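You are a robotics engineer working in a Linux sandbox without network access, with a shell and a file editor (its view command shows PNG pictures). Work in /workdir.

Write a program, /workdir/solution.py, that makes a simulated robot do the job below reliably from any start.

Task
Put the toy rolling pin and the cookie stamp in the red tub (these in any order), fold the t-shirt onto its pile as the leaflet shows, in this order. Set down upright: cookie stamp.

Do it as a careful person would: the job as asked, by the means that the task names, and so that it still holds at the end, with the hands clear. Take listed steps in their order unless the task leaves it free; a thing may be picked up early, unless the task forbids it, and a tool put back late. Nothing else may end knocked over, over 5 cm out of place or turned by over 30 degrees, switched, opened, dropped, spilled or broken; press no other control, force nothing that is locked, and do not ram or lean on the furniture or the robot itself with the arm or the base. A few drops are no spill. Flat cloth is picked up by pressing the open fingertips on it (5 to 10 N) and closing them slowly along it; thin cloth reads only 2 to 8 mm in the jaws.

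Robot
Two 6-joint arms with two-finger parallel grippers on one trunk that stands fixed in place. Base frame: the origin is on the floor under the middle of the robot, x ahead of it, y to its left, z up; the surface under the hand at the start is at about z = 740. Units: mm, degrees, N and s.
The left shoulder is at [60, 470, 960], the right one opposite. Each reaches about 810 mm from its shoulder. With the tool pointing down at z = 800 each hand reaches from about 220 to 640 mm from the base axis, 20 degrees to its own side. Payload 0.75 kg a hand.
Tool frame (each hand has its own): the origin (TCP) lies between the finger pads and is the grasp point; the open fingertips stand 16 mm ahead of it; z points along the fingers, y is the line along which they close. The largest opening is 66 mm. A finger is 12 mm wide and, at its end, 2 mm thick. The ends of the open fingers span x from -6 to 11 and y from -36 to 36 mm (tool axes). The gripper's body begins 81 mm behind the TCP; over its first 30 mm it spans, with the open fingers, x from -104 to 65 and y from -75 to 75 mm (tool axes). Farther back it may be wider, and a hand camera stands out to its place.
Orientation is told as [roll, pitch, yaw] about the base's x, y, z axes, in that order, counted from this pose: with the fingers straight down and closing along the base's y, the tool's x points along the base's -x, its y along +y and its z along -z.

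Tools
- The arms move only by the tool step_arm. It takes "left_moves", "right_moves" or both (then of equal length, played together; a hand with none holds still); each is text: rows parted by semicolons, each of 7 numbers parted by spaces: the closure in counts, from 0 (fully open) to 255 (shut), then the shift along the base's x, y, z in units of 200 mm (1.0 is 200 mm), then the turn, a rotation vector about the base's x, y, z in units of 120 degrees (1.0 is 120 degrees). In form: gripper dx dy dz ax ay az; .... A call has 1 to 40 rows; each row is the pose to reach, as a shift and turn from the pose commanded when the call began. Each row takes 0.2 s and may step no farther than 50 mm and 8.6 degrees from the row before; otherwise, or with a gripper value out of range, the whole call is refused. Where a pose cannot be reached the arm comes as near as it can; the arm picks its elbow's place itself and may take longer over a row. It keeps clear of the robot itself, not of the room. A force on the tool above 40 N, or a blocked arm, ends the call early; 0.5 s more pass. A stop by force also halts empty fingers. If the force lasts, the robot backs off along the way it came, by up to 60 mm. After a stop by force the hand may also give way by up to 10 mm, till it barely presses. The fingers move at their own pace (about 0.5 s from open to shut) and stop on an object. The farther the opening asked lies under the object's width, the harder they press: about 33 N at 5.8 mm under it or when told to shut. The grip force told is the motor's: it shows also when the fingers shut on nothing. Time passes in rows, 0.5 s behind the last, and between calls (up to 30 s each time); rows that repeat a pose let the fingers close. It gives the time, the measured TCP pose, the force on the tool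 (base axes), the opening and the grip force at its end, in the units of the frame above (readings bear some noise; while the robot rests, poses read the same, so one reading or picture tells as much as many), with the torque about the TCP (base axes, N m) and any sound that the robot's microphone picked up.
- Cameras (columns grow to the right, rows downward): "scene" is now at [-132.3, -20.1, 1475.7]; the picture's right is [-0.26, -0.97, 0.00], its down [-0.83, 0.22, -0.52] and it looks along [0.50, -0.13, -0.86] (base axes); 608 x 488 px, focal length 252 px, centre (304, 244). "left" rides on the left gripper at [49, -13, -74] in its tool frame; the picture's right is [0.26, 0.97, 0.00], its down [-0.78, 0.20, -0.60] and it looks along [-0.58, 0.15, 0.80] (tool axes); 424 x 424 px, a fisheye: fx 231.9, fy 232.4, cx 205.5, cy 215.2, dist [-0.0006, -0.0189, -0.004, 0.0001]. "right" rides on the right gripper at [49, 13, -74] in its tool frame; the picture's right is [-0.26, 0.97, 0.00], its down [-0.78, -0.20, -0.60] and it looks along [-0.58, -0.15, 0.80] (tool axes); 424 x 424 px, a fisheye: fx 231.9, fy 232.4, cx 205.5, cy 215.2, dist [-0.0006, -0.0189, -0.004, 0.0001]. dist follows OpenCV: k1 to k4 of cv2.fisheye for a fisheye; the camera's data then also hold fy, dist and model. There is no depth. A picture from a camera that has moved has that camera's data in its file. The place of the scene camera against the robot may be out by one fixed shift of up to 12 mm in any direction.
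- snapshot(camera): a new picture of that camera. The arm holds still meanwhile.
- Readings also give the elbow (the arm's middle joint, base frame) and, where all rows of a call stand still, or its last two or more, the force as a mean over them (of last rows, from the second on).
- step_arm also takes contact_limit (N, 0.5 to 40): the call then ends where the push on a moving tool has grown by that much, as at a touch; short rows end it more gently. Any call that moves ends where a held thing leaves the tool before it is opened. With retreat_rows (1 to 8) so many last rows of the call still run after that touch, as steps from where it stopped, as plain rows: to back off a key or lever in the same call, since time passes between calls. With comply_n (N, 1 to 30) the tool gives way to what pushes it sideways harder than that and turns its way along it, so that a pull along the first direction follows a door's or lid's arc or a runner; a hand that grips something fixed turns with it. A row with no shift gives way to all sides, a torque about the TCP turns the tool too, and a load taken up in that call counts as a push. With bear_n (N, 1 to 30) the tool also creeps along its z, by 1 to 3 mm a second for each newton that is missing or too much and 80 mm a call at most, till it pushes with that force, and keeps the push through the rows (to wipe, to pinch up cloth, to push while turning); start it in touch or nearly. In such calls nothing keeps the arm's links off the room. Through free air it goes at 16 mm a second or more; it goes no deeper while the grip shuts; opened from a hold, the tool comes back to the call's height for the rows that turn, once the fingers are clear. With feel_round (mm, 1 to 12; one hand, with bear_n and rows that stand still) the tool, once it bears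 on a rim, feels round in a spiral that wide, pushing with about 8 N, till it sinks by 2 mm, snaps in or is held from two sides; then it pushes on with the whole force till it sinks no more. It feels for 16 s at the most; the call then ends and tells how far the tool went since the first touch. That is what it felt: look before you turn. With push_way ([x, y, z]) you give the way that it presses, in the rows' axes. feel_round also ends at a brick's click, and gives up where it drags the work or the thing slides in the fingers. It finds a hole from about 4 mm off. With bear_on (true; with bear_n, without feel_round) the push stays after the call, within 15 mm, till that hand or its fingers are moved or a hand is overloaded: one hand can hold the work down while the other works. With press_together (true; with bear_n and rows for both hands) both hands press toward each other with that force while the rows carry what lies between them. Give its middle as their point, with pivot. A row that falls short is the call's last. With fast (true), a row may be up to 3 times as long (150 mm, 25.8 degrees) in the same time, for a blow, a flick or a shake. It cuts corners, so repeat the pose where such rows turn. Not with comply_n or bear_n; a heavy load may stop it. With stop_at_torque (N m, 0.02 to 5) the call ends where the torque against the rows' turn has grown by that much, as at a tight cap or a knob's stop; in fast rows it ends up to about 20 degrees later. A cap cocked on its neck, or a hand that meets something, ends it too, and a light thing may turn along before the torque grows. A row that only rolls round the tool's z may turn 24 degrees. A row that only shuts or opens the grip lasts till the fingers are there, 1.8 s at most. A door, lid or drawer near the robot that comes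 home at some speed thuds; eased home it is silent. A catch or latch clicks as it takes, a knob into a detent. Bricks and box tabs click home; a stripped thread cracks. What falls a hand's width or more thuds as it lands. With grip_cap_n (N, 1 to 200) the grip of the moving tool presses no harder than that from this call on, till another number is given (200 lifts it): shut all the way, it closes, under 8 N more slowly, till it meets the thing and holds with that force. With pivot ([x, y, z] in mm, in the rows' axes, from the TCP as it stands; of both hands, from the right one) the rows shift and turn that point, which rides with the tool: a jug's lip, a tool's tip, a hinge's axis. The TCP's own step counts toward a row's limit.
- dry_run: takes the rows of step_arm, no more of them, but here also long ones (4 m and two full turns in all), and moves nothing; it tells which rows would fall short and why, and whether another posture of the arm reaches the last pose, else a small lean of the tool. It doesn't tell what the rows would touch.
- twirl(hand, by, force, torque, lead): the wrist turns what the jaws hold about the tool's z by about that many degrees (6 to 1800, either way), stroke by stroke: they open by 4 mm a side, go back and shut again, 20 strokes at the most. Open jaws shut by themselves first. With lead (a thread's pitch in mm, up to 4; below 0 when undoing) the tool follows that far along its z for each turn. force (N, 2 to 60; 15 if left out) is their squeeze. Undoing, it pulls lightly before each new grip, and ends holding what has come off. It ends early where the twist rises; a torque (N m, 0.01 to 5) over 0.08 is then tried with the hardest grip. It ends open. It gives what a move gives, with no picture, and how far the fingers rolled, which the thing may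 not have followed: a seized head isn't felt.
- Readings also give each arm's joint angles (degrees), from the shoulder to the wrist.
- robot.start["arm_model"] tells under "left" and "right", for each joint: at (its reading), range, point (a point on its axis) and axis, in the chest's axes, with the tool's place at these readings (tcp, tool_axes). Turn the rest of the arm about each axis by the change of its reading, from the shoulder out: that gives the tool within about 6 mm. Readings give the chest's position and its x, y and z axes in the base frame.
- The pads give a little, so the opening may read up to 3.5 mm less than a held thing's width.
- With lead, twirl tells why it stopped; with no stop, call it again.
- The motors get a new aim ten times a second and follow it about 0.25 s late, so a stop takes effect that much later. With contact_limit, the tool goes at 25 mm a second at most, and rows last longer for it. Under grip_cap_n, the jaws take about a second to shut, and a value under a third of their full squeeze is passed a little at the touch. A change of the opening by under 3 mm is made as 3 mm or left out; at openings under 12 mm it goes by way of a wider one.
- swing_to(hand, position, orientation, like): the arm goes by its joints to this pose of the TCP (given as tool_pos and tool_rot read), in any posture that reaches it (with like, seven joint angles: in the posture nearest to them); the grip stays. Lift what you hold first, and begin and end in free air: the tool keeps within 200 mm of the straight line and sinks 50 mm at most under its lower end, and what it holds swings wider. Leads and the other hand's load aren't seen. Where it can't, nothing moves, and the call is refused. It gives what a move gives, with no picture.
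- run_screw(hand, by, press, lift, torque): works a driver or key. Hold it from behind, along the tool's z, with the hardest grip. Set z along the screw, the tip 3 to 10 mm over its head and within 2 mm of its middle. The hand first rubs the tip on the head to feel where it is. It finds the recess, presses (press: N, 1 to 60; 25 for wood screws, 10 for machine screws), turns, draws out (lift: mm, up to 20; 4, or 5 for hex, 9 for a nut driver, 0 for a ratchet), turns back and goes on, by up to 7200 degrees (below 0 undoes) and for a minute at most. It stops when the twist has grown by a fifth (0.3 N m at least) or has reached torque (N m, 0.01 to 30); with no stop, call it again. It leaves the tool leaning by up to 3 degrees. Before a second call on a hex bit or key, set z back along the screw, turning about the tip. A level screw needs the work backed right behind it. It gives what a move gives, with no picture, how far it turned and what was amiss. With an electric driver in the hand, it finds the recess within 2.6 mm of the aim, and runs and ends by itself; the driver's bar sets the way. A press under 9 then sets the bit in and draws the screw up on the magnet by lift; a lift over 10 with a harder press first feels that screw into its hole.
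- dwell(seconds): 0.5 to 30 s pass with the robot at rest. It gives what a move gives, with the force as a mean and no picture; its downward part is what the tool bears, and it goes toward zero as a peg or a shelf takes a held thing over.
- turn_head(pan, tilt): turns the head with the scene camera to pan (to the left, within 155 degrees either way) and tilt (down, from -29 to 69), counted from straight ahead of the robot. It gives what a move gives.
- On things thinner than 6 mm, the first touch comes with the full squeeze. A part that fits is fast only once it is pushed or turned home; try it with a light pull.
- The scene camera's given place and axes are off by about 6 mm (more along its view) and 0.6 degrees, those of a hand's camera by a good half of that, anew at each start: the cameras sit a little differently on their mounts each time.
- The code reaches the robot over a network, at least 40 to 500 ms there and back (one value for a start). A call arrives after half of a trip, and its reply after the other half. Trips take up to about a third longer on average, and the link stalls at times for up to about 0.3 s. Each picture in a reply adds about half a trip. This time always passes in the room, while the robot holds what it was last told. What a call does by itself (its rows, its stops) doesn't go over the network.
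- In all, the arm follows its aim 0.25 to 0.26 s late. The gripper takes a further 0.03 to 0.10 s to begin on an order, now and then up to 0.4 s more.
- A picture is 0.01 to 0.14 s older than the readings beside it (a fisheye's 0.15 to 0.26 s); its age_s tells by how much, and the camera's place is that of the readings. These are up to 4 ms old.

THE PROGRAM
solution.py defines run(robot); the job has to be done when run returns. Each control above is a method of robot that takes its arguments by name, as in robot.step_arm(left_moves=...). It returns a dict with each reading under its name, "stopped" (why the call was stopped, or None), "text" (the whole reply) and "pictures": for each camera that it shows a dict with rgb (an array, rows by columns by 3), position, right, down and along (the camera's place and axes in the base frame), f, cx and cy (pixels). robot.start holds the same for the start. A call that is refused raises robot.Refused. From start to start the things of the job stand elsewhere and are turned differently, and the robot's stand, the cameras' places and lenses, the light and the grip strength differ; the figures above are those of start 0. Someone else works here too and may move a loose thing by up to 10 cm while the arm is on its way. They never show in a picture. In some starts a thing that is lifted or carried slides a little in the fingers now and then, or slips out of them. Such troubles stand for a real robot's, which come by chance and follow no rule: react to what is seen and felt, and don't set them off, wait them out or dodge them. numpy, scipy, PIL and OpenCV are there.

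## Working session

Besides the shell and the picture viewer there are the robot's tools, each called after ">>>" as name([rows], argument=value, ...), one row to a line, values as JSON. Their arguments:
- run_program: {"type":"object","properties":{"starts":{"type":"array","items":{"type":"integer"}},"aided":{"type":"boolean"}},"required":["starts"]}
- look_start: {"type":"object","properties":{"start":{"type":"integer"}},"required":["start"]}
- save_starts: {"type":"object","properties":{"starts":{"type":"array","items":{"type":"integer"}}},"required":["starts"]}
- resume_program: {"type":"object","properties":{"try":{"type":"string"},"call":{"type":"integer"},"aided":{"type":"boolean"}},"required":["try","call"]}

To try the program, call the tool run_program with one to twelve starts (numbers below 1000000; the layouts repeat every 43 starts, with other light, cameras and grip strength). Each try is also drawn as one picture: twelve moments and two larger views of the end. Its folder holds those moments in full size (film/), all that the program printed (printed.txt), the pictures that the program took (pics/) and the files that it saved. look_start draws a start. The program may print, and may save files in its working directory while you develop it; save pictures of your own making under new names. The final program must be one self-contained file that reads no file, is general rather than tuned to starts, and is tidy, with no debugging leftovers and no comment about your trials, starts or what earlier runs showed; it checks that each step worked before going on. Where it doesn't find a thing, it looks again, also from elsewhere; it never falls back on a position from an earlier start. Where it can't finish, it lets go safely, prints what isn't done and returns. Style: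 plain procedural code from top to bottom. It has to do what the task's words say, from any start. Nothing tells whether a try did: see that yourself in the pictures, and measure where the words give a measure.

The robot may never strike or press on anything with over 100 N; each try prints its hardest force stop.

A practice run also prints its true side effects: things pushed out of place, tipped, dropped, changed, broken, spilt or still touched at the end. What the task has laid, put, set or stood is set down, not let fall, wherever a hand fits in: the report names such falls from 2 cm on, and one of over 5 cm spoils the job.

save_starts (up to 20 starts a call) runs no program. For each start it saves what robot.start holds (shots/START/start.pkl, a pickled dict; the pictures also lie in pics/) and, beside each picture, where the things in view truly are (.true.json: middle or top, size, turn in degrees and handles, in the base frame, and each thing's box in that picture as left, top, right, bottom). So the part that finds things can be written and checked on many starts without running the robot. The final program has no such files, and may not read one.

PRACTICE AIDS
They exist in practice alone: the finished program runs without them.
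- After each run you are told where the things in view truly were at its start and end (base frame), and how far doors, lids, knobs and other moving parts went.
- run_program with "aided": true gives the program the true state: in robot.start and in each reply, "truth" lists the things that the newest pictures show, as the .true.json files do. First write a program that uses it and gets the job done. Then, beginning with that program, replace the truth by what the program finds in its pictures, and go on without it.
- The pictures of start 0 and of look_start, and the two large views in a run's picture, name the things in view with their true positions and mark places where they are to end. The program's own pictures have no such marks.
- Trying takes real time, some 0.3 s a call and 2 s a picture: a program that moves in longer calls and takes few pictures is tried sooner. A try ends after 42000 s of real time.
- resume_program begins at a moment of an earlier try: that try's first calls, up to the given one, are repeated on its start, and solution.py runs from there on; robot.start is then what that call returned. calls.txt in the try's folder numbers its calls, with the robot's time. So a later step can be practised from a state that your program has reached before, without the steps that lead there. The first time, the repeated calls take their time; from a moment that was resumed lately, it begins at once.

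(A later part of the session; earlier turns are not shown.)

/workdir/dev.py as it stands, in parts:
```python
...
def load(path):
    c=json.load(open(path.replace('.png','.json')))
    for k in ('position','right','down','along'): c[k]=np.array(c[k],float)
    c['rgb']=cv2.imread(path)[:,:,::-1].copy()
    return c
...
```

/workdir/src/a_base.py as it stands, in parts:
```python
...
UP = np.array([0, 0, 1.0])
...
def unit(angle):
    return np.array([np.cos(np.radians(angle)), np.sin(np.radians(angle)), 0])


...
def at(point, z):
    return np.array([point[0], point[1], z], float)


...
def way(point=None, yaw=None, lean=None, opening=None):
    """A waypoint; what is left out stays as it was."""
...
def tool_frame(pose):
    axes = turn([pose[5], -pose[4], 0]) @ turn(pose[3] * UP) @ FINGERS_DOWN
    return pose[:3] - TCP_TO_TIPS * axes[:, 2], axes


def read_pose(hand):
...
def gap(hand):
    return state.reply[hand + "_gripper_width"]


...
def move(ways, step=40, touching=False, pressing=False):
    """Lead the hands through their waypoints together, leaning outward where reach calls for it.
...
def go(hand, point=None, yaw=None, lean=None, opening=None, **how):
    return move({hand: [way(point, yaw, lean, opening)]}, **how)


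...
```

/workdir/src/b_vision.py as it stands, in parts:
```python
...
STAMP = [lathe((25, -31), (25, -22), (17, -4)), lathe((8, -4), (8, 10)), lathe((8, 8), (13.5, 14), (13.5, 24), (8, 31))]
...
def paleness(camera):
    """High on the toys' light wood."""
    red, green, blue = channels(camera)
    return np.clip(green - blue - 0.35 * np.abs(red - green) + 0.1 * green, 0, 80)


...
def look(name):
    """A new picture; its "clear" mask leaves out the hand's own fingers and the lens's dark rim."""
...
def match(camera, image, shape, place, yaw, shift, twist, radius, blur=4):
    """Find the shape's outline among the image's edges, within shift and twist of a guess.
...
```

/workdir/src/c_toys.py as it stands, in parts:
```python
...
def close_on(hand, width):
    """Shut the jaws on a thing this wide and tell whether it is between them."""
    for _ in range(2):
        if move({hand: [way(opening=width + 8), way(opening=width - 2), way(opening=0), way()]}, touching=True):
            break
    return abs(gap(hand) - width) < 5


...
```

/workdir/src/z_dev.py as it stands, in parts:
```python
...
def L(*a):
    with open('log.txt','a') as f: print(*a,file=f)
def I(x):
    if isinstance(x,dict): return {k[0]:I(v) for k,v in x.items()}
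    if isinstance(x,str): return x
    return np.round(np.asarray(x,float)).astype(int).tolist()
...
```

```bash
cd /workdir; cat src/d_shirt.py src/e_run.py src/z_dev.py; cat views.py; ls q; cat default_job.txt
```

```text
# ---------------------------------------------------------------- cloth

P = dict(f=0.5, inset=14, dy=27, ws=36, cs=45, wh=44, vh=10, uh=20, ch=25, lean=42, zend=14, hi=5,
         mode="P", ui=16, ins=12, gap=45, hz=26, back=58)


def trace_shirt(camera, z):
    """The outline of the largest teal patch on the table."""
    middle, half, grain = at((450, -200), z), 400, 1.5
    patch = (plan_view(camera, tealness(camera), middle, half, grain) > 0.5).astype(np.uint8)
    contours = cv2.findContours(patch, cv2.RETR_EXTERNAL, cv2.CHAIN_APPROX_NONE)[0]
    if not contours:
        return None
    contour = max(contours, key=cv2.contourArea)
    area = cv2.contourArea(contour) * grain**2
    points = middle + state.bias + grain * np.c_[contour[:, 0, ::-1] - half, np.zeros(len(contour))]
    return SimpleNamespace(points=points, area=area, fit=area / 25000)


def shirt_outline():
    return search("t-shirt", lambda camera: trace_shirt(camera, CLOTH + 3)).points


def farthest(points, direction):
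    height = points @ direction / np.linalg.norm(direction)
    return points[height > height.max() - 1.5].mean(0)


def edge(points, along, outward, start, end):
    """Middle and heading of the outline's outward side between two shares of its length."""
    length, out = points @ along, points @ outward
    share = (length - length.min()) / np.ptp(length)
    stretch = (share > start) & (share < end)
    side = stretch & (out > (out[stretch].min() + out[stretch].max()) / 2)
    slope = np.polyfit(length[side], out[side], 1)[0]
    return points[side].mean(0), heading(along + slope * outward)


def flat_shirt(camera, origin, guess, yaw, shift, twist, radius):
    """Where the spread shirt's point origin lies, and which way its collar points."""
    shape = [SHIRT[0] - at(origin, 0)]
    found = match(camera, tealness(camera), shape, at(guess - state.bias, CLOTH + 1), yaw, shift, twist, radius)
    found.place = at(found.place + state.bias, CLOTH)
    found.outline = [found.place + shape[0] @ turn(found.yaw * UP).T][0]
    found.point = lambda u, v: found.place + (u - origin[0]) * unit(found.yaw) + (v - origin[1]) * unit(found.yaw + 90)
    return found


def find_flat_shirt():
    return search("t-shirt", lambda camera: flat_shirt(camera, (200, 0), at((500, -150), 0), 0, 250, 45, 300))


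def outward_side(hand, point, yaw):
    """Of the two level directions square to the jaws' travel, the one away from the shoulder."""
    outward = bearing(hand, point)
    return unit(outward + wrap(yaw - outward, 180))


def grip_pose(hand, point, yaw, opening, most_lean):
    """A pose with both fingertips flat on the cloth, turned from yaw only as far as reach needs."""
    to_outward = wrap(bearing(hand, point) - yaw, 180)
    for share in np.linspace(0, 1, 21):
        angle = yaw + share * to_outward
        for lean in range(0, (most_lean if share < 1 else 44) + 1, 2):
            pose = way(at(point, TABLE - 10), angle, lean * outward_side(hand, point, angle), opening)
            if slack(hand, pose) >= 0:
                break
        if slack(hand, pose) >= 0:
            break
    pose[2] = point[2] + 8 * np.sin(np.radians(lean))
    return pose


def hover(grips, outline):
    """Bring the fingers just over their places and correct these by the cloth's outline seen from there."""
    move({hand: [way(pose[:3] + 75 * UP, pose[3], pose[4:6].tolist() + [0], pose[6]), way(pose[:3] + 28 * UP)]
          for hand, pose in grips.items()}, step=45)
    shifts = []
    for hand, pose in grips.items():
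        camera, point = look(hand), at(pose, CLOTH + 3)
        seen = match(camera, tealness(camera), [(outline - point) * (1, 1, 0)], point, 0, 30, 0, 95, blur=5)
        if seen.fit > 0.4:
            pose[:3] += seen.place - point
            shifts.append(seen.place - point)
    if shifts:
        state.bias += 0.6 * np.mean(shifts, 0)


def press(grips, force):
    """Lower the fingers onto the cloth; gives the points to aim at so that they press with that force."""
    move({hand: [way(pose[:3] + 14 * UP), way(pose[:3] - 5 * UP)] for hand, pose in grips.items()}, step=10, touching=True)
    return {hand: here(hand) - UP * np.clip((force - state.reply[hand + "_wrist_force"][2]) / 0.7, -3, 12) for hand in grips}


def pinch(grips, outline, thickness=2.7):
    """Pinch the cloth through all its plies; the grips are corrected to where that was."""
    hover(grips, outline)
    open_grips = dict(grips)
    for attempt in range(3):
        low = press(open_grips, 8 + 3 * attempt)
        closing = ((0, 1), (1.2, 0.75), (0, 0.5), (1.2, 0.25), (0, 0), (-1.2, 0), (-2.4, 0), (-3.6, 0))
        if not move({hand: [way(low[hand] - deeper * UP, opening=share * pose[6]) for deeper, share in closing]
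                     for hand, pose in open_grips.items()}, step=12, pressing=True):
            move({hand: [way(opening=0), way(), way()] for hand in open_grips}, pressing=True)
        open_grips = {hand: pose for hand, pose in open_grips.items() if gap(hand) < (thickness if attempt < 1 else 1.4)}
        if not open_grips:
            return
        move({hand: [way(opening=pose[6]), way(), way(pose[:3] + 20 * UP)] for hand, pose in open_grips.items()}, step=20)
    raise Trouble("the t-shirt could not be pinched")


def carry(ways, step):
    if not move(ways, step) or min(gap(hand) for hand in ways) < 1:
        raise Trouble("the t-shirt did not stay in the fingers")


def let_go(away, opening=26):
    """Open the jaws and draw the fingers out of the cloth, each hand toward its own side."""
    move({hand: [way(opening=opening), way(here(hand) + 0.5 * UP), way(here(hand) + 12 * side + 12 * UP),
                 way(here(hand) + 20 * side + 48 * UP), way(here(hand) + 20 * side - 40 * unit(bearing(hand, here(hand))) + 115 * UP)]
          for hand, side in away.items()}, step=25, touching=True)


def slide_within_reach(shirt):
    """Slide the spread shirt leftward under the fingertips if the left hand could not hold its hem well."""
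    fold = shirt.point(22, 86)
    shift = np.array([-np.clip(fold[0] - 292, 0, 31), -62 - fold[1], 0])
    if shift[1] < 15:
        return shirt
    spot = shirt.point(36, 122)
    grips = {"left": grip_pose("left", spot, bearing("left", spot), 40, 42)}
    hover(grips, shirt.outline)
    low, pose = press(grips, 7)["left"], grips["left"]
    move({"left": [way(low), way(low - 4 * UP + 1.1 * shift, pose[3] - 0.12 * shift[1], 0.6 * at(pose[4:6], 0))]}, step=14, pressing=True)
    return find_flat_shirt()


def turn_down_first_side(shirt, tub, front):
    """Lift the shirt by one fold line and lay it face down before the robot, that side falling in."""
    grips = {"left": grip_pose("left", shirt.point(22, 86), shirt.yaw, 40, 25)}
    pinch(grips, shirt.outline)
    hem, shoulder = at(grips["left"], CLOTH), shirt.point(337, 92)
    pull = np.clip(1.4 * (reach("right", shoulder) - 650), 0, max(hem[0] - 280, 0)) * unit(heading(hem - shoulder))
    carry({"left": [way(hem + pull + 14 * UP, lean=0 if span(pull) > 20 else None)]}, step=20)
    shirt = flat_shirt(look("scene"), (337, -60), shirt.point(337, -60) + pull, shirt.yaw, 50, 20, 200)
    grips["right"] = grip_pose("right", shirt.point(337, 92), shirt.yaw + 5, 40, 36)
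    pinch({"right": grips["right"]}, shirt.outline)

    hem, shoulder = read_pose("left")[:3], grips["right"][:3]
    half, first_yaw = span(shoulder - hem) / 2 + 1, heading(shoulder - hem)
    hem_y = tub.place[1] + state.bias[1] - 112
    end = at((max(front + 5, 320 - 0.1 * max(hem_y, 0)), hem_y - 22 - half), CLOTH)
    start, aside, ahead = (hem + shoulder) / 2, unit(first_yaw - 90), unit(0)

    def line(middle, yaw, height, lean=0):
        centre, turned = at(middle, CLOTH + height), yaw - first_yaw
        return (way(centre - half * unit(yaw), grips["left"][3] + turned, lean * unit(yaw + 90)),
                way(centre + half * unit(yaw), grips["right"][3] + turned, lean / 2 * unit(yaw + 90)))

    hung, far = start + 50 * aside, end + 322 * ahead
    lift = [line(start, first_yaw, 40), line(start + 30 * aside, first_yaw, 160), line(hung, first_yaw - 15, 270),
            line(hung, first_yaw - 30, 340), line((hung + far) / 2, first_yaw / 2 - 60, 345), line(far, -90, 335)]
    lay = [line(end + out * ahead, -90, height, lean)
           for out, height, lean in ((312, 305, 0), (257, 275, 10), (172, 217, 20), (82, 130, 20), (22, 57, 20), (0, 16, 20))]
    for lines in lift, lay:
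        carry(dict(zip(HANDS, zip(*lines))), step=30)
    let_go({hand: -ahead for hand in HANDS})


def fold_second_side():
    """Bring the far side and its sleeve over toward the robot."""
    outline = shirt_outline()
    near, yaw = edge(outline, unit(-90), unit(180), 0.15, 0.8)
    along, across = unit(yaw), unit(yaw + 90)
    length = (outline - farthest(outline, -along)) @ along
    corner = farthest(outline[length < 120], across - along)
    side = (edge(outline, along, across, 0.2, 0.45)[0] - near) @ across
    sleeve = outline[((outline - near) @ across > side + 22) & (length > 150)]
    if len(sleeve) < 20:
        raise Trouble("the second sleeve does not lie spread out")
    tip, under = farthest(sleeve, across + 0.4 * along), farthest(sleeve, 0.5 * across - along)
    cuff = under + P["f"] * (tip - under) - P["inset"] * unit(heading(tip - under) + 90)
    if "point" in P:
        cuff = tip + P["point"][0] * along + P["point"][1] * across
    points = {"left": corner + P["uh"] * along - P["vh"] * across, "right": cuff}
    grips = {"left": grip_pose("left", at(points["left"], CLOTH), yaw, P["wh"], 25),
             "right": grip_pose("right", at(cuff, CLOTH), yaw + 180 + P["dy"], P["ws"], 25)}
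    panel = {hand: (points[hand] - near) @ across - 175 for hand in HANDS}
    note("second", yaw, side, panel, tip - near, under - near, corner - near)
    pinch(grips, outline)
    ways = {}
    for hand, spare, turned in ("left", P["ch"], 0), ("right", P["cs"], P["dy"]):
        pose, travel = grips[hand], 2 * panel[hand] - spare
        ways[hand] = [way(at(pose[:3] - share * travel * across, CLOTH + height * (travel / 2 + P["hi"] + 12) + P["zend"] * max(2 * share - 1, 0)),
                          pose[3] - 2 * share * turned * P.get("unturn", 0), max(share - 0.25, 0) / 0.75 * P["lean"] * across)
                      for share, height in ((0.05, 0.3), (0.25, 0.8), (0.5, 0.95), (0.75, 0.68), (1, 0))]
    carry(ways, step=20)
    let_go({hand: -across for hand in HANDS})


def fold_hem_up(tub):
    """Take the hem by its corners and lay it up to the collar."""
    outline = shirt_outline()
    (near, near_yaw), (far, far_yaw) = (edge(outline, unit(-90), unit(side), 0.1, 0.7) for side in (180, 0))
    yaw = (near_yaw + far_yaw) / 2
    along, across = unit(yaw), unit(yaw + 90)
    points = {hand: at(farthest(outline, side * across - along) + P["ui"] * along - side * (P["ins"] - 2) * across, CLOTH)
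              for hand, side in (("left", -1), ("right", 1))}
    note("hem", yaw, (far - near) @ across, np.ptp(outline @ along), points)
    grips = {"left": grip_pose("left", points["left"], yaw, 44, 25), "right": grip_pose("right", points["right"], yaw + 180, 44, 32)}
    pinch({"left": grips["left"]}, outline)
    carry({"left": [way(at(grips["left"], CLOTH + 6), lean=at(grips["left"][4:6], 0) + 25 * across)]}, step=20)
    pinch({"right": grips["right"]}, outline)

    middle, collar = at((grips["left"] + grips["right"]) / 2, CLOTH), farthest(outline, along)
    drag = max(0, min(tub.place[1] + state.bias[1] - 150, 30) - 203 - collar[1])

    def both(forward, height, back_lean):
        return (way(at(grips["left"][:3] + forward * along, CLOTH + height), lean=25 * across),
                way(at(grips["right"][:3] + forward * along, CLOTH + height), lean=-back_lean * along))

    rise = [both(2, 30, 15), both(15, 80, 0), both(50 - drag, 125, 0), both(150 - drag, 170, 0)]
    carry(dict(zip(HANDS, zip(*rise))), step=22)
    end = (collar - middle) @ along - drag
    hanging = trace_shirt(look("scene"), CLOTH + 3)
    seen = np.max((hanging.points - middle) @ along) if hanging else np.inf
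    note("apex", drag, end, seen)
    end = (seen if abs(seen - end) < 35 else end) - P["gap"]
    radius = (end + drag) / 2
    fall = [both(end - 0.55 * radius, 0.85 * radius, 14), both(end - 0.2 * radius, 0.5 * radius + 10, 28), both(end, P["hz"], 35)]
    carry(dict(zip(HANDS, zip(*fall))), step=22)
    let_go({hand: along for hand in HANDS}, opening=30)


def find_pile():
    pile = search("pile", lambda camera: match(camera, yellowness(camera), PILE, at((420, -520), PILE_TOP - 13), 0, 260, 45, 150))
    pile.place = pile.place + state.bias
    return pile


def turn_over_onto_pile():
    """Lift the packet by its fold and lay it on the pile, collar first, the other side up."""
    pile, outline = find_pile(), shirt_outline()
    fold, fold_yaw = edge(outline, unit(0), unit(90), 0.15, 0.85)
    along, across = unit(fold_yaw - 90), unit(fold_yaw)
    body = outline[(outline - fold) @ along < 100]
    point = fold + 14 * along + ((body @ across).min() + np.ptp(body @ across) / 2 - fold @ across) * across
    length = np.max((outline - fold) @ along)
    note("packet", fold_yaw, np.ptp(body @ across), length)
    grip = grip_pose("right", at(point, CLOTH + 4), fold_yaw, 56, 36)
    turned = wrap(pile.yaw - fold_yaw - 90)

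    near_edge = pile.place - 80 * unit(pile.yaw)
    move({"right": [way(at(near_edge, PILE_TOP + 100), grip[3] + turned, 0, OPEN), way(at(near_edge, PILE_TOP + 45))]})
    camera = look("right")
    seen = match(camera, yellowness(camera), [PILE[0] + (80, 0, 0)], near_edge, pile.yaw, 35, 0, 130)
    if seen.fit > GOOD_FIT:
        pile.place = pile.place + seen.place - near_edge
    go("right", at(near_edge, PILE_TOP + 100))

    pinch({"right": grip}, outline, thickness=4.5)
    forward, hang = unit(pile.yaw), length - 14
    carry({"right": [way(at(grip[:3] + out * along, CLOTH + height), lean=0 if out > 150 else None)
                     for out, height in ((5, 48), (50, 138), (120, 218), (160, 248))]}, step=25)
    end = at(pile.place - P["back"] * forward, PILE_TOP)
    carry({"right": [way(end + (hang + 5) * forward + (hang + 40) * UP, grip[3] + turned, 0)]}, step=30)
    carry({"right": [way(end + (hang - 5) * forward + hang * UP), way(end + 0.6 * hang * forward + 0.72 * hang * UP),
                     way(end + 0.25 * hang * forward + 0.4 * hang * UP), way(end + 14 * UP)]}, step=20)
    let_go({"right": -0.6 * forward}, opening=30)
    return pile


# ---------------------------------------------------------------- the job

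def begin(robot):
    state.robot, state.reply, state.bias = robot, robot.start, np.zeros(3)
    state.pose = {hand: read_pose(hand) for hand in HANDS}
    state.drag = {hand: np.zeros(3) for hand in HANDS}
    state.sent = {hand: aim(hand, state.pose[hand], 0) for hand in HANDS}


def run(robot):
    begin(robot)


# ================================================================ development harness
import os, time, traceback
def L(*a):
    with open('log.txt','a') as f: print(*a,file=f)
def I(x):
    if isinstance(x,dict): return {k[0]:I(v) for k,v in x.items()}
    if isinstance(x,str): return x
    return np.round(np.asarray(x,float)).astype(int).tolist()
def J(*a): return ' '.join(str(I(x)) for x in a).replace(', ',',').replace("'",'')
def note(*a): L('  N',J(*a))
D=SimpleNamespace(n=0,T={},t0=time.time(),m=0,ims=[])
def caller():
    return '<'.join([f.name for f in traceback.extract_stack()[::-1] if f.name not in ('caller','step_arm','play','move','go','<module>','run','<lambda>','match','snapshot','look','wrapper') and 'solution' in f.filename or f.filename=='<string>' and f.name!='<module>'][:2])
class Logged:
    def __init__(s,r): s.r=r; s.start=r.start; s.Refused=r.Refused
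    def keep(s,r):
        D.n+=1
        for t in r.get('truth',[]): D.T[t['name']]=t
        return r
    def snapshot(s,**k): return s.keep(s.r.snapshot(**k))
    def turn_head(s,**k): L('head',k); return s.keep(s.r.turn_head(**k))
    def step_arm(s,**k):
        r=s.keep(s.r.step_arm(**k)); old=state.reply; state.reply=r
        for h in HANDS:
            if h+'_moves' in k: L(f"#{D.n} {r['time_s']:.0f} [{time.time()-D.t0:.0f}] {caller()} {h[0]}",J(state.pose[h][:6],'e',read_pose(h)[:3]-here(h),'F',r[h+'_wrist_force']),'w',gap(h),J('q',r[h+'_joint angles']),'!! '+r['stopped'] if r['stopped'] else '')
        for l in r['text'].split('\n'):
            if l and not any(l.startswith(k) for k in ('time_s','left_','right_','chest','head','right joints','left joints','stopped','stops so')): L('  !>',l)
        return r
_match=match
def match(camera,image,shape,place,yaw,shift,twist,radius,blur=4):
    m=_match(camera,image,shape,place,yaw,shift,twist,radius,blur); D.m+=1
    L(f'  M{D.m} #{D.n}',caller(),J(m.place,m.yaw,'d',(m.place-place)[:2]),'fit %.2f'%m.fit)
    g=radius*1.15/100; im=np.stack([plan_view(camera,np.ascontiguousarray(camera['rgb'][...,c]),m.place,100,g) for c in(2,1,0)],-1)
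    k=silhouette(camera,shape,m.place,m.yaw,100,g); im[plan_view(camera,camera['clear'],m.place,100,g)<.5]//=2; im[cv2.dilate(k,np.ones((3,3)))>k]=(255,0,255); im[98:103,100]=im[100,98:103]=255; im=im[::-1,::-1].copy()
    cv2.putText(im,f'M{D.m} {m.fit:.2f}',(2,12),0,.45,(0,255,255),1); D.ims.append(im)
    ims=D.ims+[im*0]*(-len(D.ims)%9); cv2.imwrite('matches.png',np.vstack([np.hstack(ims[i:i+9]) for i in range(0,len(ims),9)]))
    return m
def joints(h,s):
    p,R=tool_frame(s); w=p-200*R[:,2]-SHOULDER[h]; az=heading(w); (_,e1,_),r=arm_angles(h,s); e1=np.radians(e1)
    f=w-306*(np.cos(e1)*unit(az)+np.sin(e1)*UP); f/=np.linalg.norm(f)
    n=unit(az+90); m=np.cross(f,R[:,2]); q6=np.degrees(np.arctan2(np.linalg.norm(m),f@R[:,2])); m/=np.linalg.norm(m)
    q5=np.degrees(np.arctan2(np.cross(n,m)@f,n@m)); q7=np.degrees(np.arctan2(np.cross(m,R[:,1])@R[:,2],m@R[:,1]))
    return az,78.8-np.degrees(e1),q5,q6,q7,r
_play=play
def play(poses,*a):
    for h,ps in poses.items():
        q=np.array([joints(h,s) for s in ps]); bad=(np.abs(q[:,4])>168)|(q[:,3]<10)|(q[:,3]>122)|(q[:,5]<130)|(np.abs(q[:,2])>100)
        if bad.any(): L('  ! wrist',caller(),h,J(q[bad.argmax()],ps[bad.argmax()]))
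        sl=[slack(h,s) for s in ps]
        if min(sl)<-4: L('  ! short',caller(),h,J(min(sl),ps[np.argmin(sl)]))
    return _play(poses,*a)
def shirt_truth(tag):
    t=D.T.get('teal t-shirt',{}); L('  T',tag,D.n,J(*[x for k in('top_z','corners','own_corners','neck') if k in t for x in(k[:3],t[k])]))
def view(tag,z=742,yaw=-10):
    park('left','right'); o=trace_shirt(look('scene'),z+3).points; p=at((o.min(0)+o.max(0))/2,z)
    go('right',at(p+(25,0,0),z+250),yaw,0,66,step=48); c=look('right'); shirt_truth(tag)
    im=np.stack([plan_view(c,np.ascontiguousarray(c['rgb'][...,k]),p+6*UP,240,1.) for k in(2,1,0)],-1)[::-1,::-1][70:411].copy()
    im[20::50,::5]=255; im[::5,40::50]=255; cv2.imwrite(f'view_{tag}.png',im); park('right')
def wake():
    for h in HANDS:
        if state.pose[h][6]<12: state.pose[h][6]=0
    move({h:[way(here(h)+UP*25),way(here(h))] for h in HANDS})
def run(robot):
    begin(Logged(robot)); L(os.getcwd())
    for f in sorted(os.listdir('/workdir/q')):
        try: os.rename('/workdir/q/'+f,'/workdir/q_'+f); code=open('/workdir/q_'+f).read(); os.remove('/workdir/q_'+f); break
        except OSError: pass
    else: code=open('/workdir/default_job.txt').read()
    L('JOB',code)
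    try: exec(code,globals())
    except Trouble as e: L('TROUBLE',e); print('TROUBLE',e)
    except Exception: L('TROUBLE',traceback.format_exc()); print(traceback.format_exc()[-400:])
"python3 views.py cols glob..."
import sys
from dev import *
fs=[f for g in sys.argv[2:] for f in sorted(glob.glob('runs/'+g))]; ims=[]
for f in fs:
    im=cv2.imread(f)
    if '/pics/' in f and 'scene' not in f: im=im[::-1,::-1].copy()
    cv2.putText(im,f[5:].replace('start','').replace('view_','').replace('.png','').replace('pics/',''),(2,14),0,.5,(0,255,255),1); ims.append(im)
cv2.imwrite('v/a.png',grid(ims,int(sys.argv[1])))
put_in_tub('cookie stamp'); put_in_tub('rolling pin'); park('left')
```

```bash
cd /workdir; ls runs/021*/ | head -80; for s in 1 13 21 15 11 19; do echo == $s; grep -E "JOB|  N |  T |TROUBLE" runs/021_start$s/log.txt | cut -c1-330; done; python3 views.py 3 '021*/view_first.png' '021*/view_second.png'
```

```text
runs/021_start1/:
calls.txt
film
film.png
log.txt
matches.png
pics
printed.txt
solution.py
view_first.png
view_second.png

runs/021_start11/:
calls.txt
film
film.png
log.txt
matches.png
pics
printed.txt
solution.py

runs/021_start13/:
calls.txt
film
film.png
log.txt
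matches.png
pics
printed.txt
solution.py
view_first.png
view_second.png

runs/021_start15/:
calls.txt
film
film.png
log.txt
matches.png
pics
printed.txt
solution.py

runs/021_start19/:
calls.txt
film
film.png
log.txt
matches.png
pics
printed.txt
solution.py

runs/021_start21/:
calls.txt
film
film.png
log.txt
matches.png
pics
printed.txt
solution.py
view_first.png
view_second.png
== 1
JOB P.update(f=.5,inset=14,dy=27,ws=36,cs=45); put_toys_in_tub(); tub=find_tub(); s=find_flat_shirt(); front=s.point(0,0)[0]; s=slide_within_reach(s); turn_down_first_side(s,tub,front); view('first'); fold_second_side(); view('second')
  T first 50 top 768 cor [[275,147,749],[294,-209,758],[554,-135,749],[477,158,742]] own [[345,142,746],[466,155,742],[563,-113,741],[406,-138,749]] nec [384,-200,744]
  N second -89 221 {l: 19,r: 88} [300,-85,0] [251,-30,0] [200,178,0]
  T second 66 top 783 cor [[289,155,749],[310,-206,758],[460,-197,750],[490,161,749]] own [[360,148,746],[487,157,742],[425,-79,765],[421,-131,747]] nec [400,-195,742]
== 13
JOB P.update(f=.5,inset=8,dy=27,ws=40,cs=35); put_toys_in_tub(); tub=find_tub(); s=find_flat_shirt(); front=s.point(0,0)[0]; s=slide_within_reach(s); turn_down_first_side(s,tub,front); view('first'); fold_second_side(); view('second')
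  T first 56 top 768 cor [[304,6,752],[320,-334,761],[613,-259,750],[493,43,753]] own [[363,2,746],[472,28,742],[600,-220,741],[396,-295,753]] nec [449,-340,744]
  N second -88 238 {l: 6,r: 115} [312,-107,0] [288,-14,0] [185,178,0]
  T second 72 top 782 cor [[335,-331,762],[490,-337,751],[512,19,743],[318,12,749]] own [[378,3,750],[490,12,742],[427,-198,753],[409,-290,754]] nec [466,-336,742]
== 21
JOB P.update(point=(-32,-50),dy=0,ws=32,cs=55); put_toys_in_tub(); tub=find_tub(); s=find_flat_shirt(); front=s.point(0,0)[0]; s=slide_within_reach(s); turn_down_first_side(s,tub,front); view('first'); fold_second_side(); view('second')
  T first 63 top 773 cor [[336,-11,742],[353,-365,758],[667,-248,742],[527,25,745]] own [[402,-23,746],[516,21,742],[659,-257,741],[457,-284,747]] nec [449,-368,742]
  N second -87 224 {l: 12,r: 95} [325,-81,0] [272,-16,0] [187,189,0]
  T second 79 top 779 cor [[340,-8,742],[372,-367,753],[526,-363,748],[502,30,762]] own [[407,-17,748],[503,25,754],[501,-202,767],[475,-282,747]] nec [473,-361,742]
== 15
JOB P.update(f=.7,inset=18,dy=0,ws=32,cs=45); put_toys_in_tub(); tub=find_tub(); s=find_flat_shirt(); front=s.point(0,0)[0]; s=slide_within_reach(s); turn_down_first_side(s,tub,front); view('first'); fold_second_side(); view('second')
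TROUBLE the t-shirt could not be pinched
== 11
JOB P.update(f=.75,inset=14,dy=27,ws=36,cs=45); put_toys_in_tub(); tub=find_tub(); s=find_flat_shirt(); front=s.point(0,0)[0]; s=slide_within_reach(s); turn_down_first_side(s,tub,front); view('first'); fold_second_side(); view('second')
TROUBLE the t-shirt could not be pinched
== 19
JOB P.update(point=(8,-24),dy=-63,ws=40,cs=35); put_toys_in_tub(); tub=find_tub(); s=find_flat_shirt(); front=s.point(0,0)[0]; s=slide_within_reach(s); turn_down_first_side(s,tub,front); view('first'); fold_second_side(); view('second')
TROUBLE the toys could not be set in the tub
```

View /workdir/v/a.png

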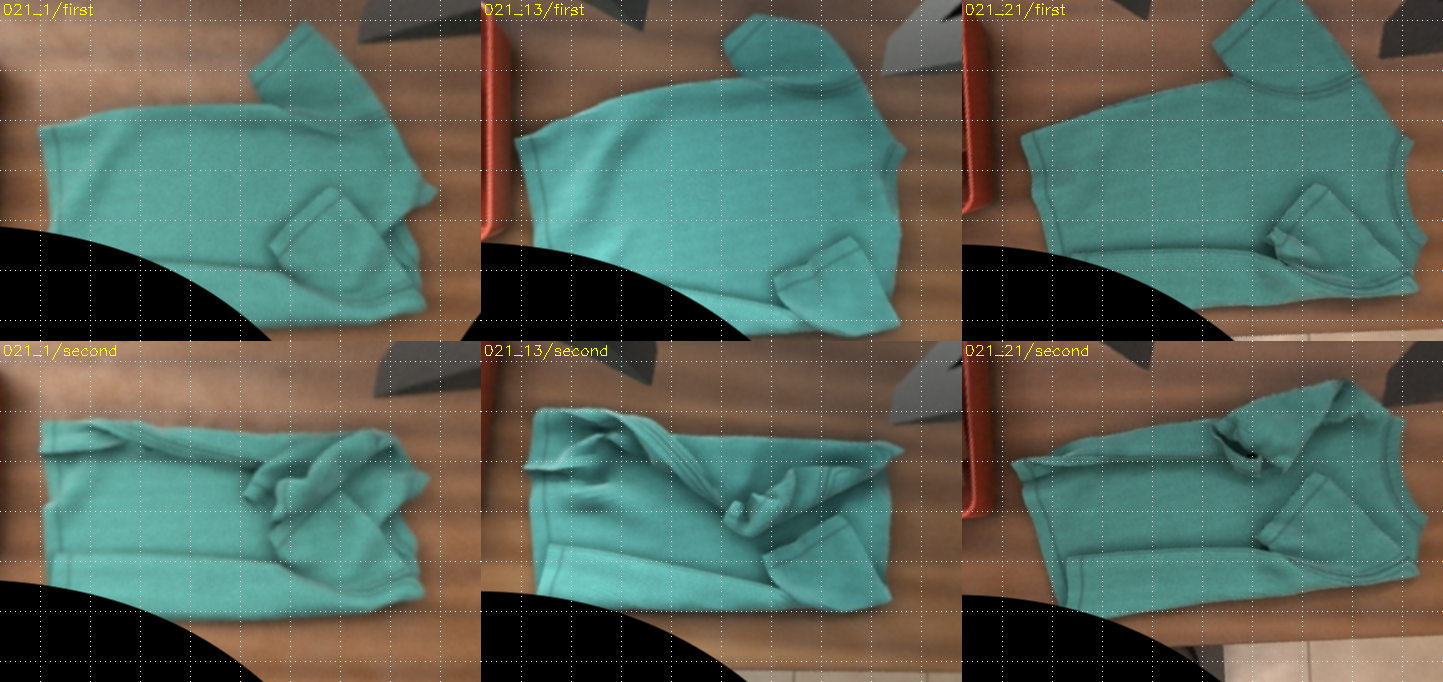

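```bash
cd /workdir; sed -n 3,22p runs/021_start19/log.txt | cut -c1-260; echo; grep -n -B12 -A4 -m1 "other arm" runs/021_start15/log.txt | cut -c1-300; echo; grep -B7 -A5 -m1 "40" <(grep -A200 "N second" runs/021_start13/log.txt) | head -0; grep -A22 "N second" runs/021_start13/log.txt | cut -c1-300
```

```text
#1 3 [2] park<search l [300,440,980,0,0,0] e [-1,-1,-4] F [6,0,1] w 66.0 q [8,-20,0,124,0,77,8] 
#1 3 [2] park<search r [300,-620,980,0,0,0] e [-2,-3,-5] F [-5,3,-3] w 66.0 q [-32,-12,0,117,0,76,-32] 
  M1 #2 search<find_tub [455,166,785] 0 d [-45,16] fit 0.91
  M2 #3 search<find_toy [310,1,771] 0 d [-85,-105] fit 0.74
#4 8 [7] pick<put_toys_in_tub l [303,15,822,-62,5,-9] e [-1,2,1] F [1,-1,3] w 57.0 q [62,33,0,85,0,53,0] 
  M3 #5 pick<put_toys_in_tub [308,3,771] 0 d [-2,2] fit 0.85
#6 10 [9] pick<put_toys_in_tub l [308,3,772,-62,6,-11] e [0,1,0] F [0,-1,2] w 57.0 q [62,39,0,86,-1,43,0] 
#7 12 [18] close_on<pick l [308,3,772,-62,6,-11] e [-1,0,-2] F [0,1,-1] w 0.0 q [62,39,0,86,0,42,0] !! stopped in row 4 (left hand): the held thing left the tool; the commanded pose is now the measured one
#8 14 [19] close_on<pick l [307,4,770,-62,6,-11] e [0,0,0] F [1,-1,1] w 0.0 q [62,39,0,86,-1,42,1] 
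#9 16 [21] pick<put_toys_in_tub l [307,4,850,-62,6,-11] e [2,-4,6] F [0,-1,-4] w 57.8 q [62,31,0,82,-1,53,1] 
#10 19 [22] look_in_tub<put_toys_in_tub l [415,166,890,0,0,0] e [2,2,-2] F [0,1,-4] w 63.8 q [40,25,0,85,0,69,40] 
  M4 #11 look_in_tub<put_toys_in_tub [453,170,785] 3 d [-2,4] fit 0.94
  M5 #11 look_in_tub<put_toys_in_tub [429,185,775] 3 d [43,0] fit 0.00
  M6 #11 look_in_tub<put_toys_in_tub [453,108,760] 13 d [-6,-48] fit 0.03
#12 22 [25] park<search l [300,440,980,0,0,0] e [-2,-3,1] F [6,-1,1] w 63.8 q [8,-22,0,124,0,77,8] 
  M7 #13 search<find_tub [455,168,785] 1 d [-45,18] fit 0.93
  M8 #14 search<find_toy [305,-18,771] 0 d [-90,-126] fit 0.81
#15 27 [30] pick<put_toys_in_tub l [298,-5,822,-63,4,-9] e [-2,7,0] F [1,-1,2] w 56.8 q [63,35,0,83,0,53,0] 
  M9 #16 pick<put_toys_in_tub [304,-15,771] 0 d [-1,3] fit 0.84

41-#31 50 [54] park<search l [300,440,980,0,0,0] e [-1,0,1] F [5,-1,1] w 65.5 q [8,-21,0,124,0,77,8] 
42-  M17 #32 search<find_tub [500,212,785] 0 d [0,62] fit 0.90
43-  M18 #33 flat_shirt<search [494,-136,743] 6 d [-6,14] fit 0.82
44-#34 56 [60] hover<pinch l [309,-67,770,6,2,0] e [-3,6,-6] F [-4,9,2] w 39.1 q [66,63,0,39,-2,79,71] 
45-  M19 #35 hover<pinch [311,-82,745] 0 d [2,-15] fit 0.92
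46-#36 58 [74] press<pinch l [311,-82,737,6,4,-3] e [3,-6,10] F [6,-15,2] w 39.2 q [66,68,0,32,-2,75,72] 
47-#37 60 [127] pinch<turn_down_first_side l [311,-82,732,6,4,-3] e [4,-8,15] F [8,-16,2] w 4.0 q [66,68,0,33,-2,74,72] 
48-#38 61 [149] carry<turn_down_first_side l [280,-87,756,6,1,-2] e [4,-5,6] F [-1,4,-3] w 4.0 q [68,68,0,31,0,80,73] 
49-  M20 #39 flat_shirt<turn_down_first_side [606,-180,743] 4 d [2,-2] fit 0.84
50-#40 66 [262] hover<pinch r [596,-38,775,12,35,8] e [-1,-5,-10] F [-9,-8,3] w 39.1 q [44,63,0,46,-26,44,47] 
51-  M21 #41 hover<pinch [578,-22,745] 0 d [-18,16] fit 0.65
52-#42 68 [287] press<pinch r [578,-22,742,12,35,8] e [11,-9,28] F [-8,-10,3] w 39.1 q [46,64,0,43,-26,46,47] 
53:  !> right hand out of reach, approached as far as the arm can: row 2 (row 2: the arm would meet the other arm; short by 7.0 mm and 0.0 degrees)
54-#43 68 [301] pinch<turn_down_first_side r [589,-30,766,12,34,7] e [0,0,4] F [-8,-10,3] w 39.1 q [46,64,0,43,-26,46,47] 
55-  !> right hand out of reach, approached as far as the arm can: row 1 (row 1: the arm would meet the other arm; short by 14.0 mm and 0.0 degrees)
56-#44 70 [313] pinch<turn_down_first_side r [589,-30,770,12,34,7] e [0,0,0] F [-9,-11,3] w 0.0 q [46,64,0,43,-27,46,47] 
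57-  !> right hand out of reach, approached as far as the arm can: row 1 (row 1: the arm would meet the other arm; short by 7.0 mm and 0.0 degrees)

  N second -88 238 {l: 6,r: 115} [312,-107,0] [288,-14,0] [185,178,0]
#59 104 [760] hover<pinch l [480,42,771,-88,0,-4] e [-4,-3,17] F [-6,4,15] w 44.4 q [45,60,0,41,2,75,-44] 
#59 104 [760] hover<pinch r [597,-178,772,141,14,-11] e [-2,-5,4] F [2,2,2] w 41.4 q [34,61,0,42,-18,72,-102] 
  M24 #60 hover<pinch [442,11,745] 0 d [-38,-31] fit 0.40
  M25 #61 hover<pinch [601,-203,745] 0 d [4,-25] fit 0.78
#62 106 [772] press<pinch l [442,11,738,-88,0,-4] e [31,17,34] F [6,-6,4] w 44.2 q [46,61,0,41,2,72,-43] !! stopped in row 4 (left hand): the force on the tool passed its limit at 40 N (the readings are from after the stop); the commanded pose is now the measured one
#62 106 [772] press<pinch r [601,-203,739,141,14,-11] e [1,18,45] F [-12,-8,0] w 41.4 q [34,61,0,41,-18,72,-102] !! stopped in row 4 (left hand): the force on the tool passed its limit at 40 N (the readings are from after the stop); the commanded pose is now the measured one
#63 108 [780] pinch<fold_second_side l [473,29,768,-88,2,-5] e [0,-3,2] F [10,-10,8] w 0.0 q [46,61,0,42,3,71,-43] 
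#63 108 [780] pinch<fold_second_side r [602,-185,777,141,15,-11] e [-1,0,-6] F [-3,-1,1] w 0.0 q [34,62,0,42,-18,71,-102] 
#64 110 [791] pinch<fold_second_side l [442,11,763,-88,2,-5] e [2,-2,5] F [10,-11,-3] w 43.7 q [49,60,0,45,2,70,-40] 
#64 110 [791] pinch<fold_second_side r [601,-203,764,141,15,-11] e [-3,3,1] F [14,8,-4] w 40.0 q [33,59,0,49,-18,66,-102] 
#65 111 [796] press<pinch l [442,11,738,-88,2,-5] e [0,-1,8] F [-2,3,11] w 43.7 q [50,61,0,48,2,66,-40] 
#65 111 [796] press<pinch r [601,-203,739,141,15,-11] e [1,-1,2] F [-12,-6,8] w 40.0 q [32,62,0,49,-19,63,-102] 
#66 114 [817] pinch<fold_second_side l [442,11,741,-88,2,-5] e [-2,-4,4] F [-3,3,7] w 2.8 q [50,61,0,48,2,65,-40] 
#66 114 [817] pinch<fold_second_side r [601,-203,739,141,15,-11] e [5,0,3] F [-3,0,8] w 6.2 q [32,62,0,48,-20,63,-101] 
#67 118 [854] carry<fold_second_side l [456,12,756,-88,42,1] e [-1,0,1] F [1,-4,1] w 2.3 q [61,54,0,71,-53,47,8] 
#67 118 [854] carry<fold_second_side r [406,-209,756,141,42,1] e [2,1,-2] F [2,2,2] w 5.3 q [52,30,0,125,-100,31,4] 
#68 120 [869] let_go<fold_second_side l [409,41,871,-88,42,1] e [0,1,-2] F [4,-7,-3] w 25.3 q [64,33,0,86,-50,52,6] 
#68 120 [869] let_go<fold_second_side r [354,-233,871,141,42,1] e [0,0,5] F [4,5,-4] w 26.2 q [57,2,0,135,-70,36,-27] 
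#69 125 [872] park<view l [300,440,980,0,0,0] e [4,1,-1] F [1,-1,-4] w 25.3 q [7,-21,0,124,0,76,7] 
#69 125 [872] park<view r [300,-620,980,0,0,0] e [1,1,3] F [-5,4,-3] w 26.2 q [-32,-13,0,116,0,76,-32] 
#71 128 [874] view r [429,-146,992,-10,0,0] e [0,-2,1] F [-9,-8,-4] w 65.8 q [41,28,0,60,0,92,51] 
  T second 72 top 782 cor [[335,-331,762],[490,-337,751],[512,19,743],[318,12,749]] own [[378,3,750],[490,12,742],[427,-198,753],[409,-290,754]] nec [466,-336,742]
```

View /workdir/runs/021_start19/matches.png

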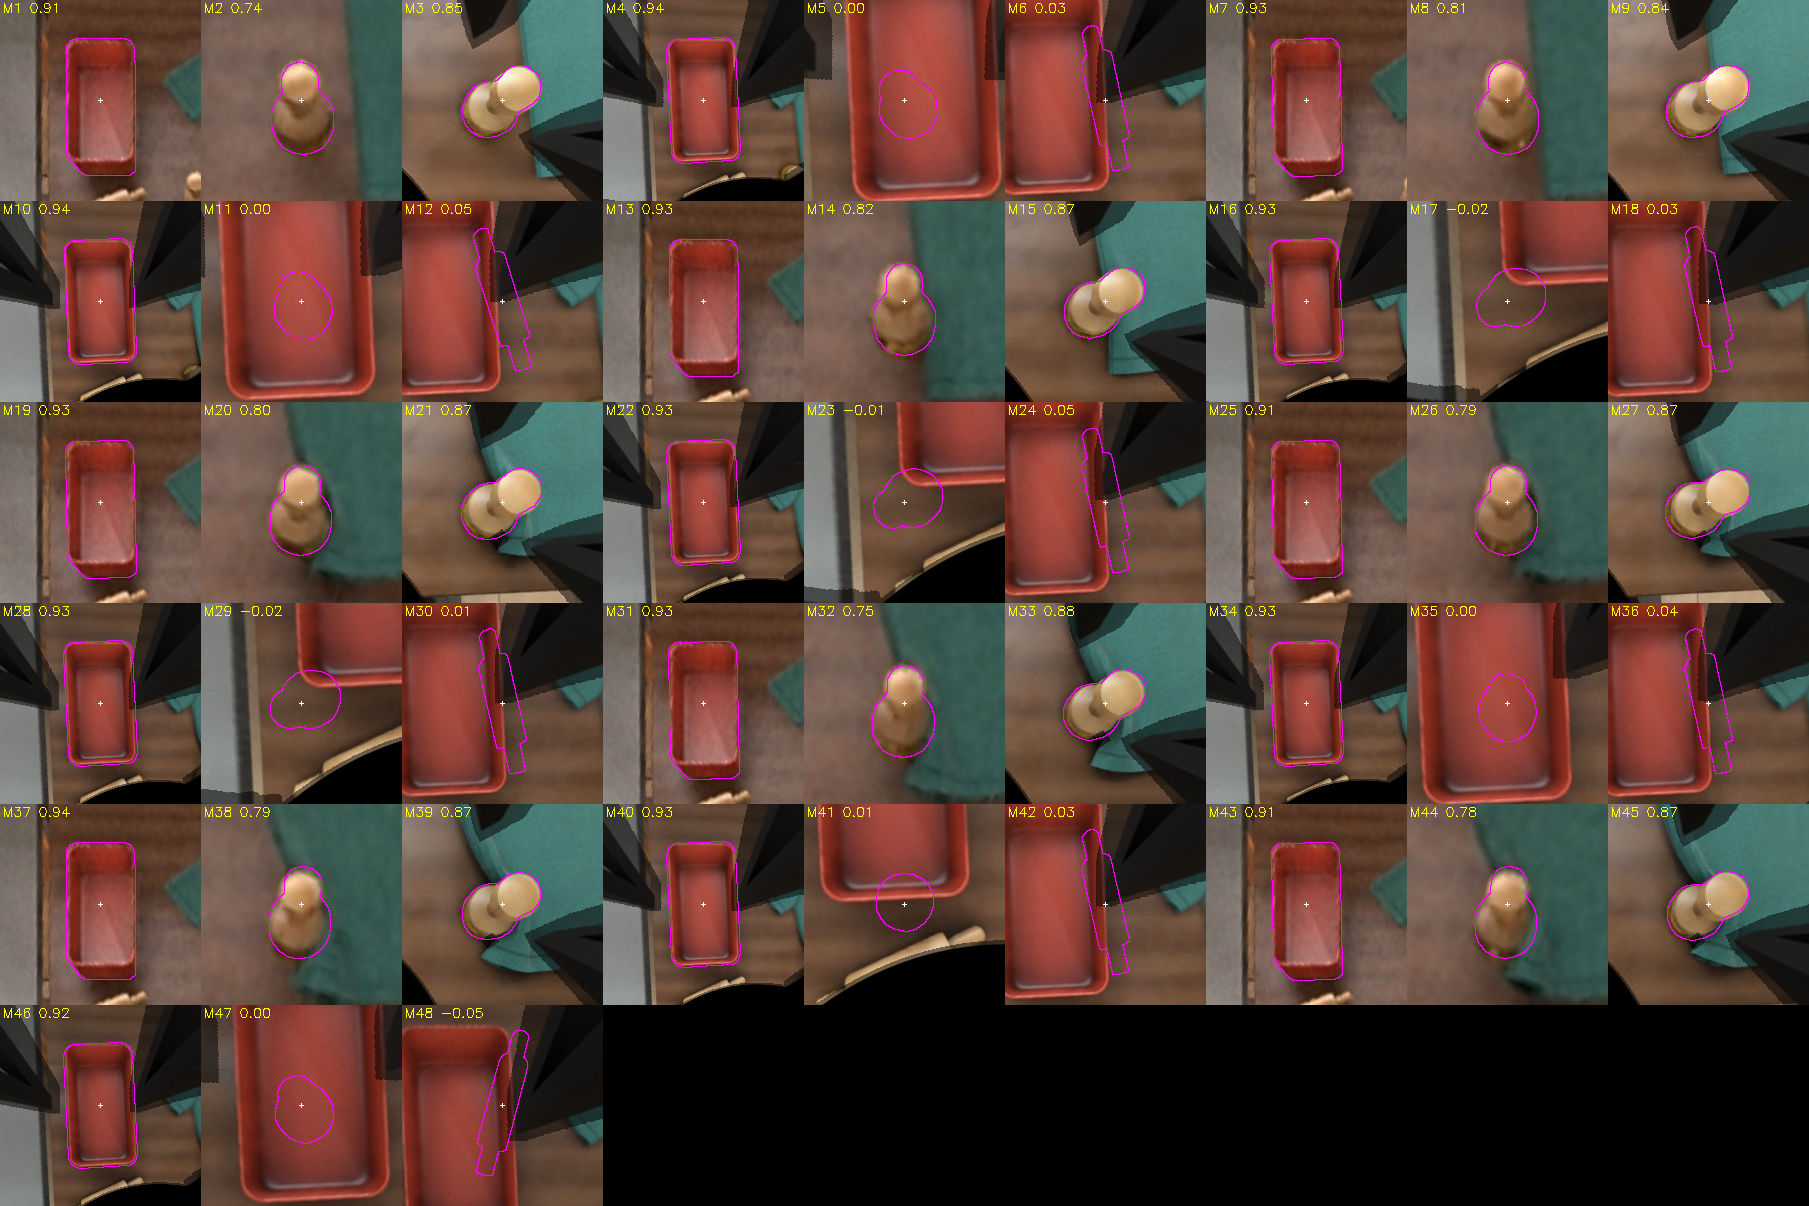

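```bash
cd /workdir; cat > q/01 <<'E'
c=look('left'); L(read_pose('left'))
m=match(c,paleness(c),STAMP,np.array([308,3,771.]),0,30,0,70)
cv2.imwrite('view_a.png',c['rgb'][::-1,::-1,::-1])
tcp,ax=tool_frame(read_pose('left')); L('tool', (m.place+19*UP-tcp)@ax)
go('left',opening=30); c=look('left'); cv2.imwrite('view_b.png',c['rgb'][::-1,::-1,::-1])
E
python3 - <<'E'
import json,glob
for f in glob.glob('/workdir/shots/19/pics/*scene*.true.json'):
    d=json.load(open(f)); 
    for t in (d if isinstance(d,list) else d.get('things',d)):
        if 'stamp' in str(t)[:60]: print(t)
E
```

```text
{'name': 'cookie stamp', 'centre': [306.0, -7.0, 771.0], 'size': [50.0, 50.0, 62.0], 'yaw': -73.0, 'tilt': 0, 'foot_top_z': [740.0, 802.0], 'box': [241, 243, 255, 260]}
```

>>> resume_program(try="021_start19", call=6)

```text
start 19: the program ran to its end; ended at 12 s after 3 calls; force stops 0; side effects: kid stamp is still touched; picture: runs/022_start19/film.png
truly, at the start (base frame, mm): toy rolling pin middle [284.0, 159.0, 756.0], turned -68.0 degrees; kid tub top [455.0, 160.0, 744.0], turned -90.0 degrees; cookie stamp middle [306.0, -7.0, 771.0], turned -73.0 degrees; teal t-shirt middle [455.0, -190.0, 742.0], its own corners (two of the hem, then the upper outer ends) [[237.0, -57.0, 742.0], [264.0, -357.0, 743.0], [576.0, -410.0, 743.0], [536.0, 49.0, 743.0]], the middle of its top edge [634.0, -174.0, 742.0], 100% lying open; red tub middle [455.0, 160.0, 762.0], turned -90.0 degrees
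truly, at the end (base frame, mm): toy rolling pin middle [284.0, 159.0, 756.0], turned -68.0 degrees; cookie stamp middle [307.0, -6.0, 772.0], turned -73.0 degrees; teal t-shirt middle [455.0, -190.0, 742.0], its own corners (two of the hem, then the upper outer ends) [[237.0, -57.0, 742.0], [264.0, -357.0, 743.0], [576.0, -410.0, 743.0], [536.0, 49.0, 743.0]], the middle of its top edge [634.0, -174.0, 742.0], 100% lying open; red tub middle [455.0, 160.0, 762.0], turned -90.0 degrees; folded yellow t-shirt middle [384.0, -552.0, 770.0], turned -67.0 degrees; folded pink t-shirt middle [386.0, -541.0, 750.0], turned -69.0 degrees; jam tart middle [315.0, -765.0, 750.0], turned -90.0 degrees; chocolate brownie middle [405.0, -765.0, 751.0], turned -95.0 degrees; honey bun middle [315.0, -850.0, 752.0], turned -90.0 degrees; cake square middle [405.0, -850.0, 752.0], turned -86.0 degrees; t-shirt leaflet middle [668.0, -669.0, 873.0], turned -89.0 degrees; white pastry box inner wall middle [390.0, -952.0, 741.0], turned to 0.0 degrees (shut 90.0, open 0.0); white pastry box wall top middle [390.0, -979.0, 741.0], turned to -0.0 degrees (shut 90.0, open 0.0)
truly, parts that move: white pastry box inner wall turns from 90 (shut) to 0 (open) degrees: 0 at the start, 0 to 0 on the way, 0 at the end; white pastry box wall top turns from 90 (shut) to 0 (open) degrees: -0 at the start, -0 to -0 on the way, -0 at the end
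```

```bash
cd /workdir; tail -8 runs/022_start19/log.txt; python3 views.py 3 '021_start19/pics/005_left.png' '022*/view_*.png'; ls runs/021_start19/pics | head -5
```

```text
tcp,ax=tool_frame(read_pose('left')); L('tool', (m.place+19*UP-tcp)@ax)
go('left',opening=30); c=look('left'); cv2.imwrite('view_b.png',c['rgb'][::-1,::-1,::-1])

[307.4936102    4.14003831 771.86765177 -62.05689907   6.11167877
 -10.68152223  57.        ]
  M1 #1  [304,3,771] 0 d [-4,0] fit 0.80
tool [-2.72163411 -3.6618147  -1.99093467]
#2 12 [7]  l [307,4,772,-62,6,-11] e [0,0,-1] F [1,-1,3] w 30.0 q [62,39,0,86,-1,42,0] 
000_left.json
000_left.png
000_right.json
000_right.png
000_scene.json
```

View /workdir/v/a.png

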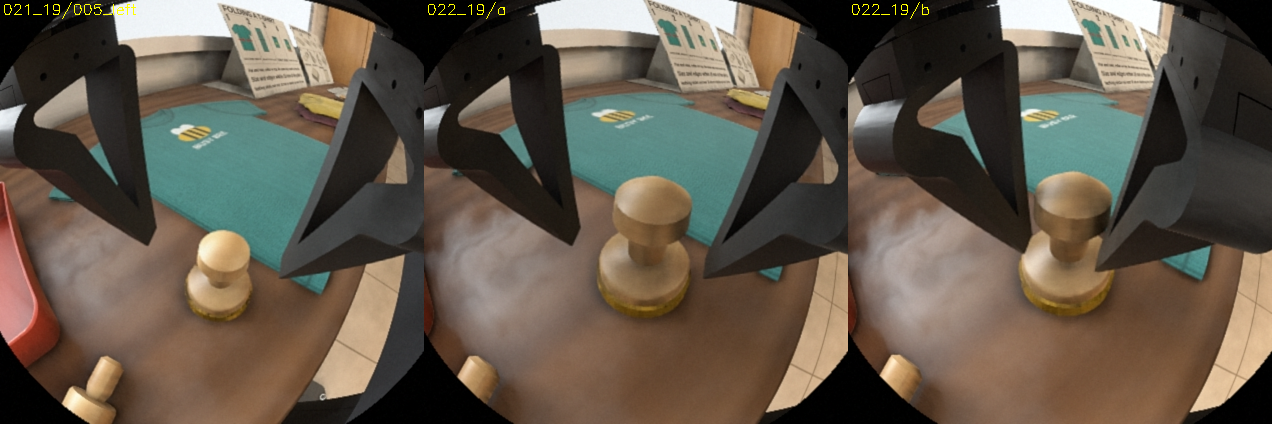

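```bash
cd /workdir; cat > q/01 <<'E'
p=np.array([304,3,771.]); f=unit(-62)
for dz,dx in (32,6),(32,10),(32,14),(32,18),(32,3),(32,0),(32,-3),(40,6),(40,12),(40,0),(40,-4):
    c=look('left'); m=match(c,paleness(c),STAMP,p,0,30,0,70); p=m.place
    go('left',at(p+dx*f,740+dz),step=10); c=look('left'); m=match(c,paleness(c),STAMP,p,0,30,0,70); p=m.place
    e=(read_pose('left')[:3]-p)@f
    close_on('left',27); move({'left':[way(),way(),way()]},touching=True); g=gap('left'); go('left',opening=58)
    c=look('left'); m=match(c,paleness(c),STAMP,p,0,30,0,70); L('RES',dz,dx,round(e,1),g,I(m.place-p),round(m.fit,2)); p=m.place
E
```

```text
(no output)
```

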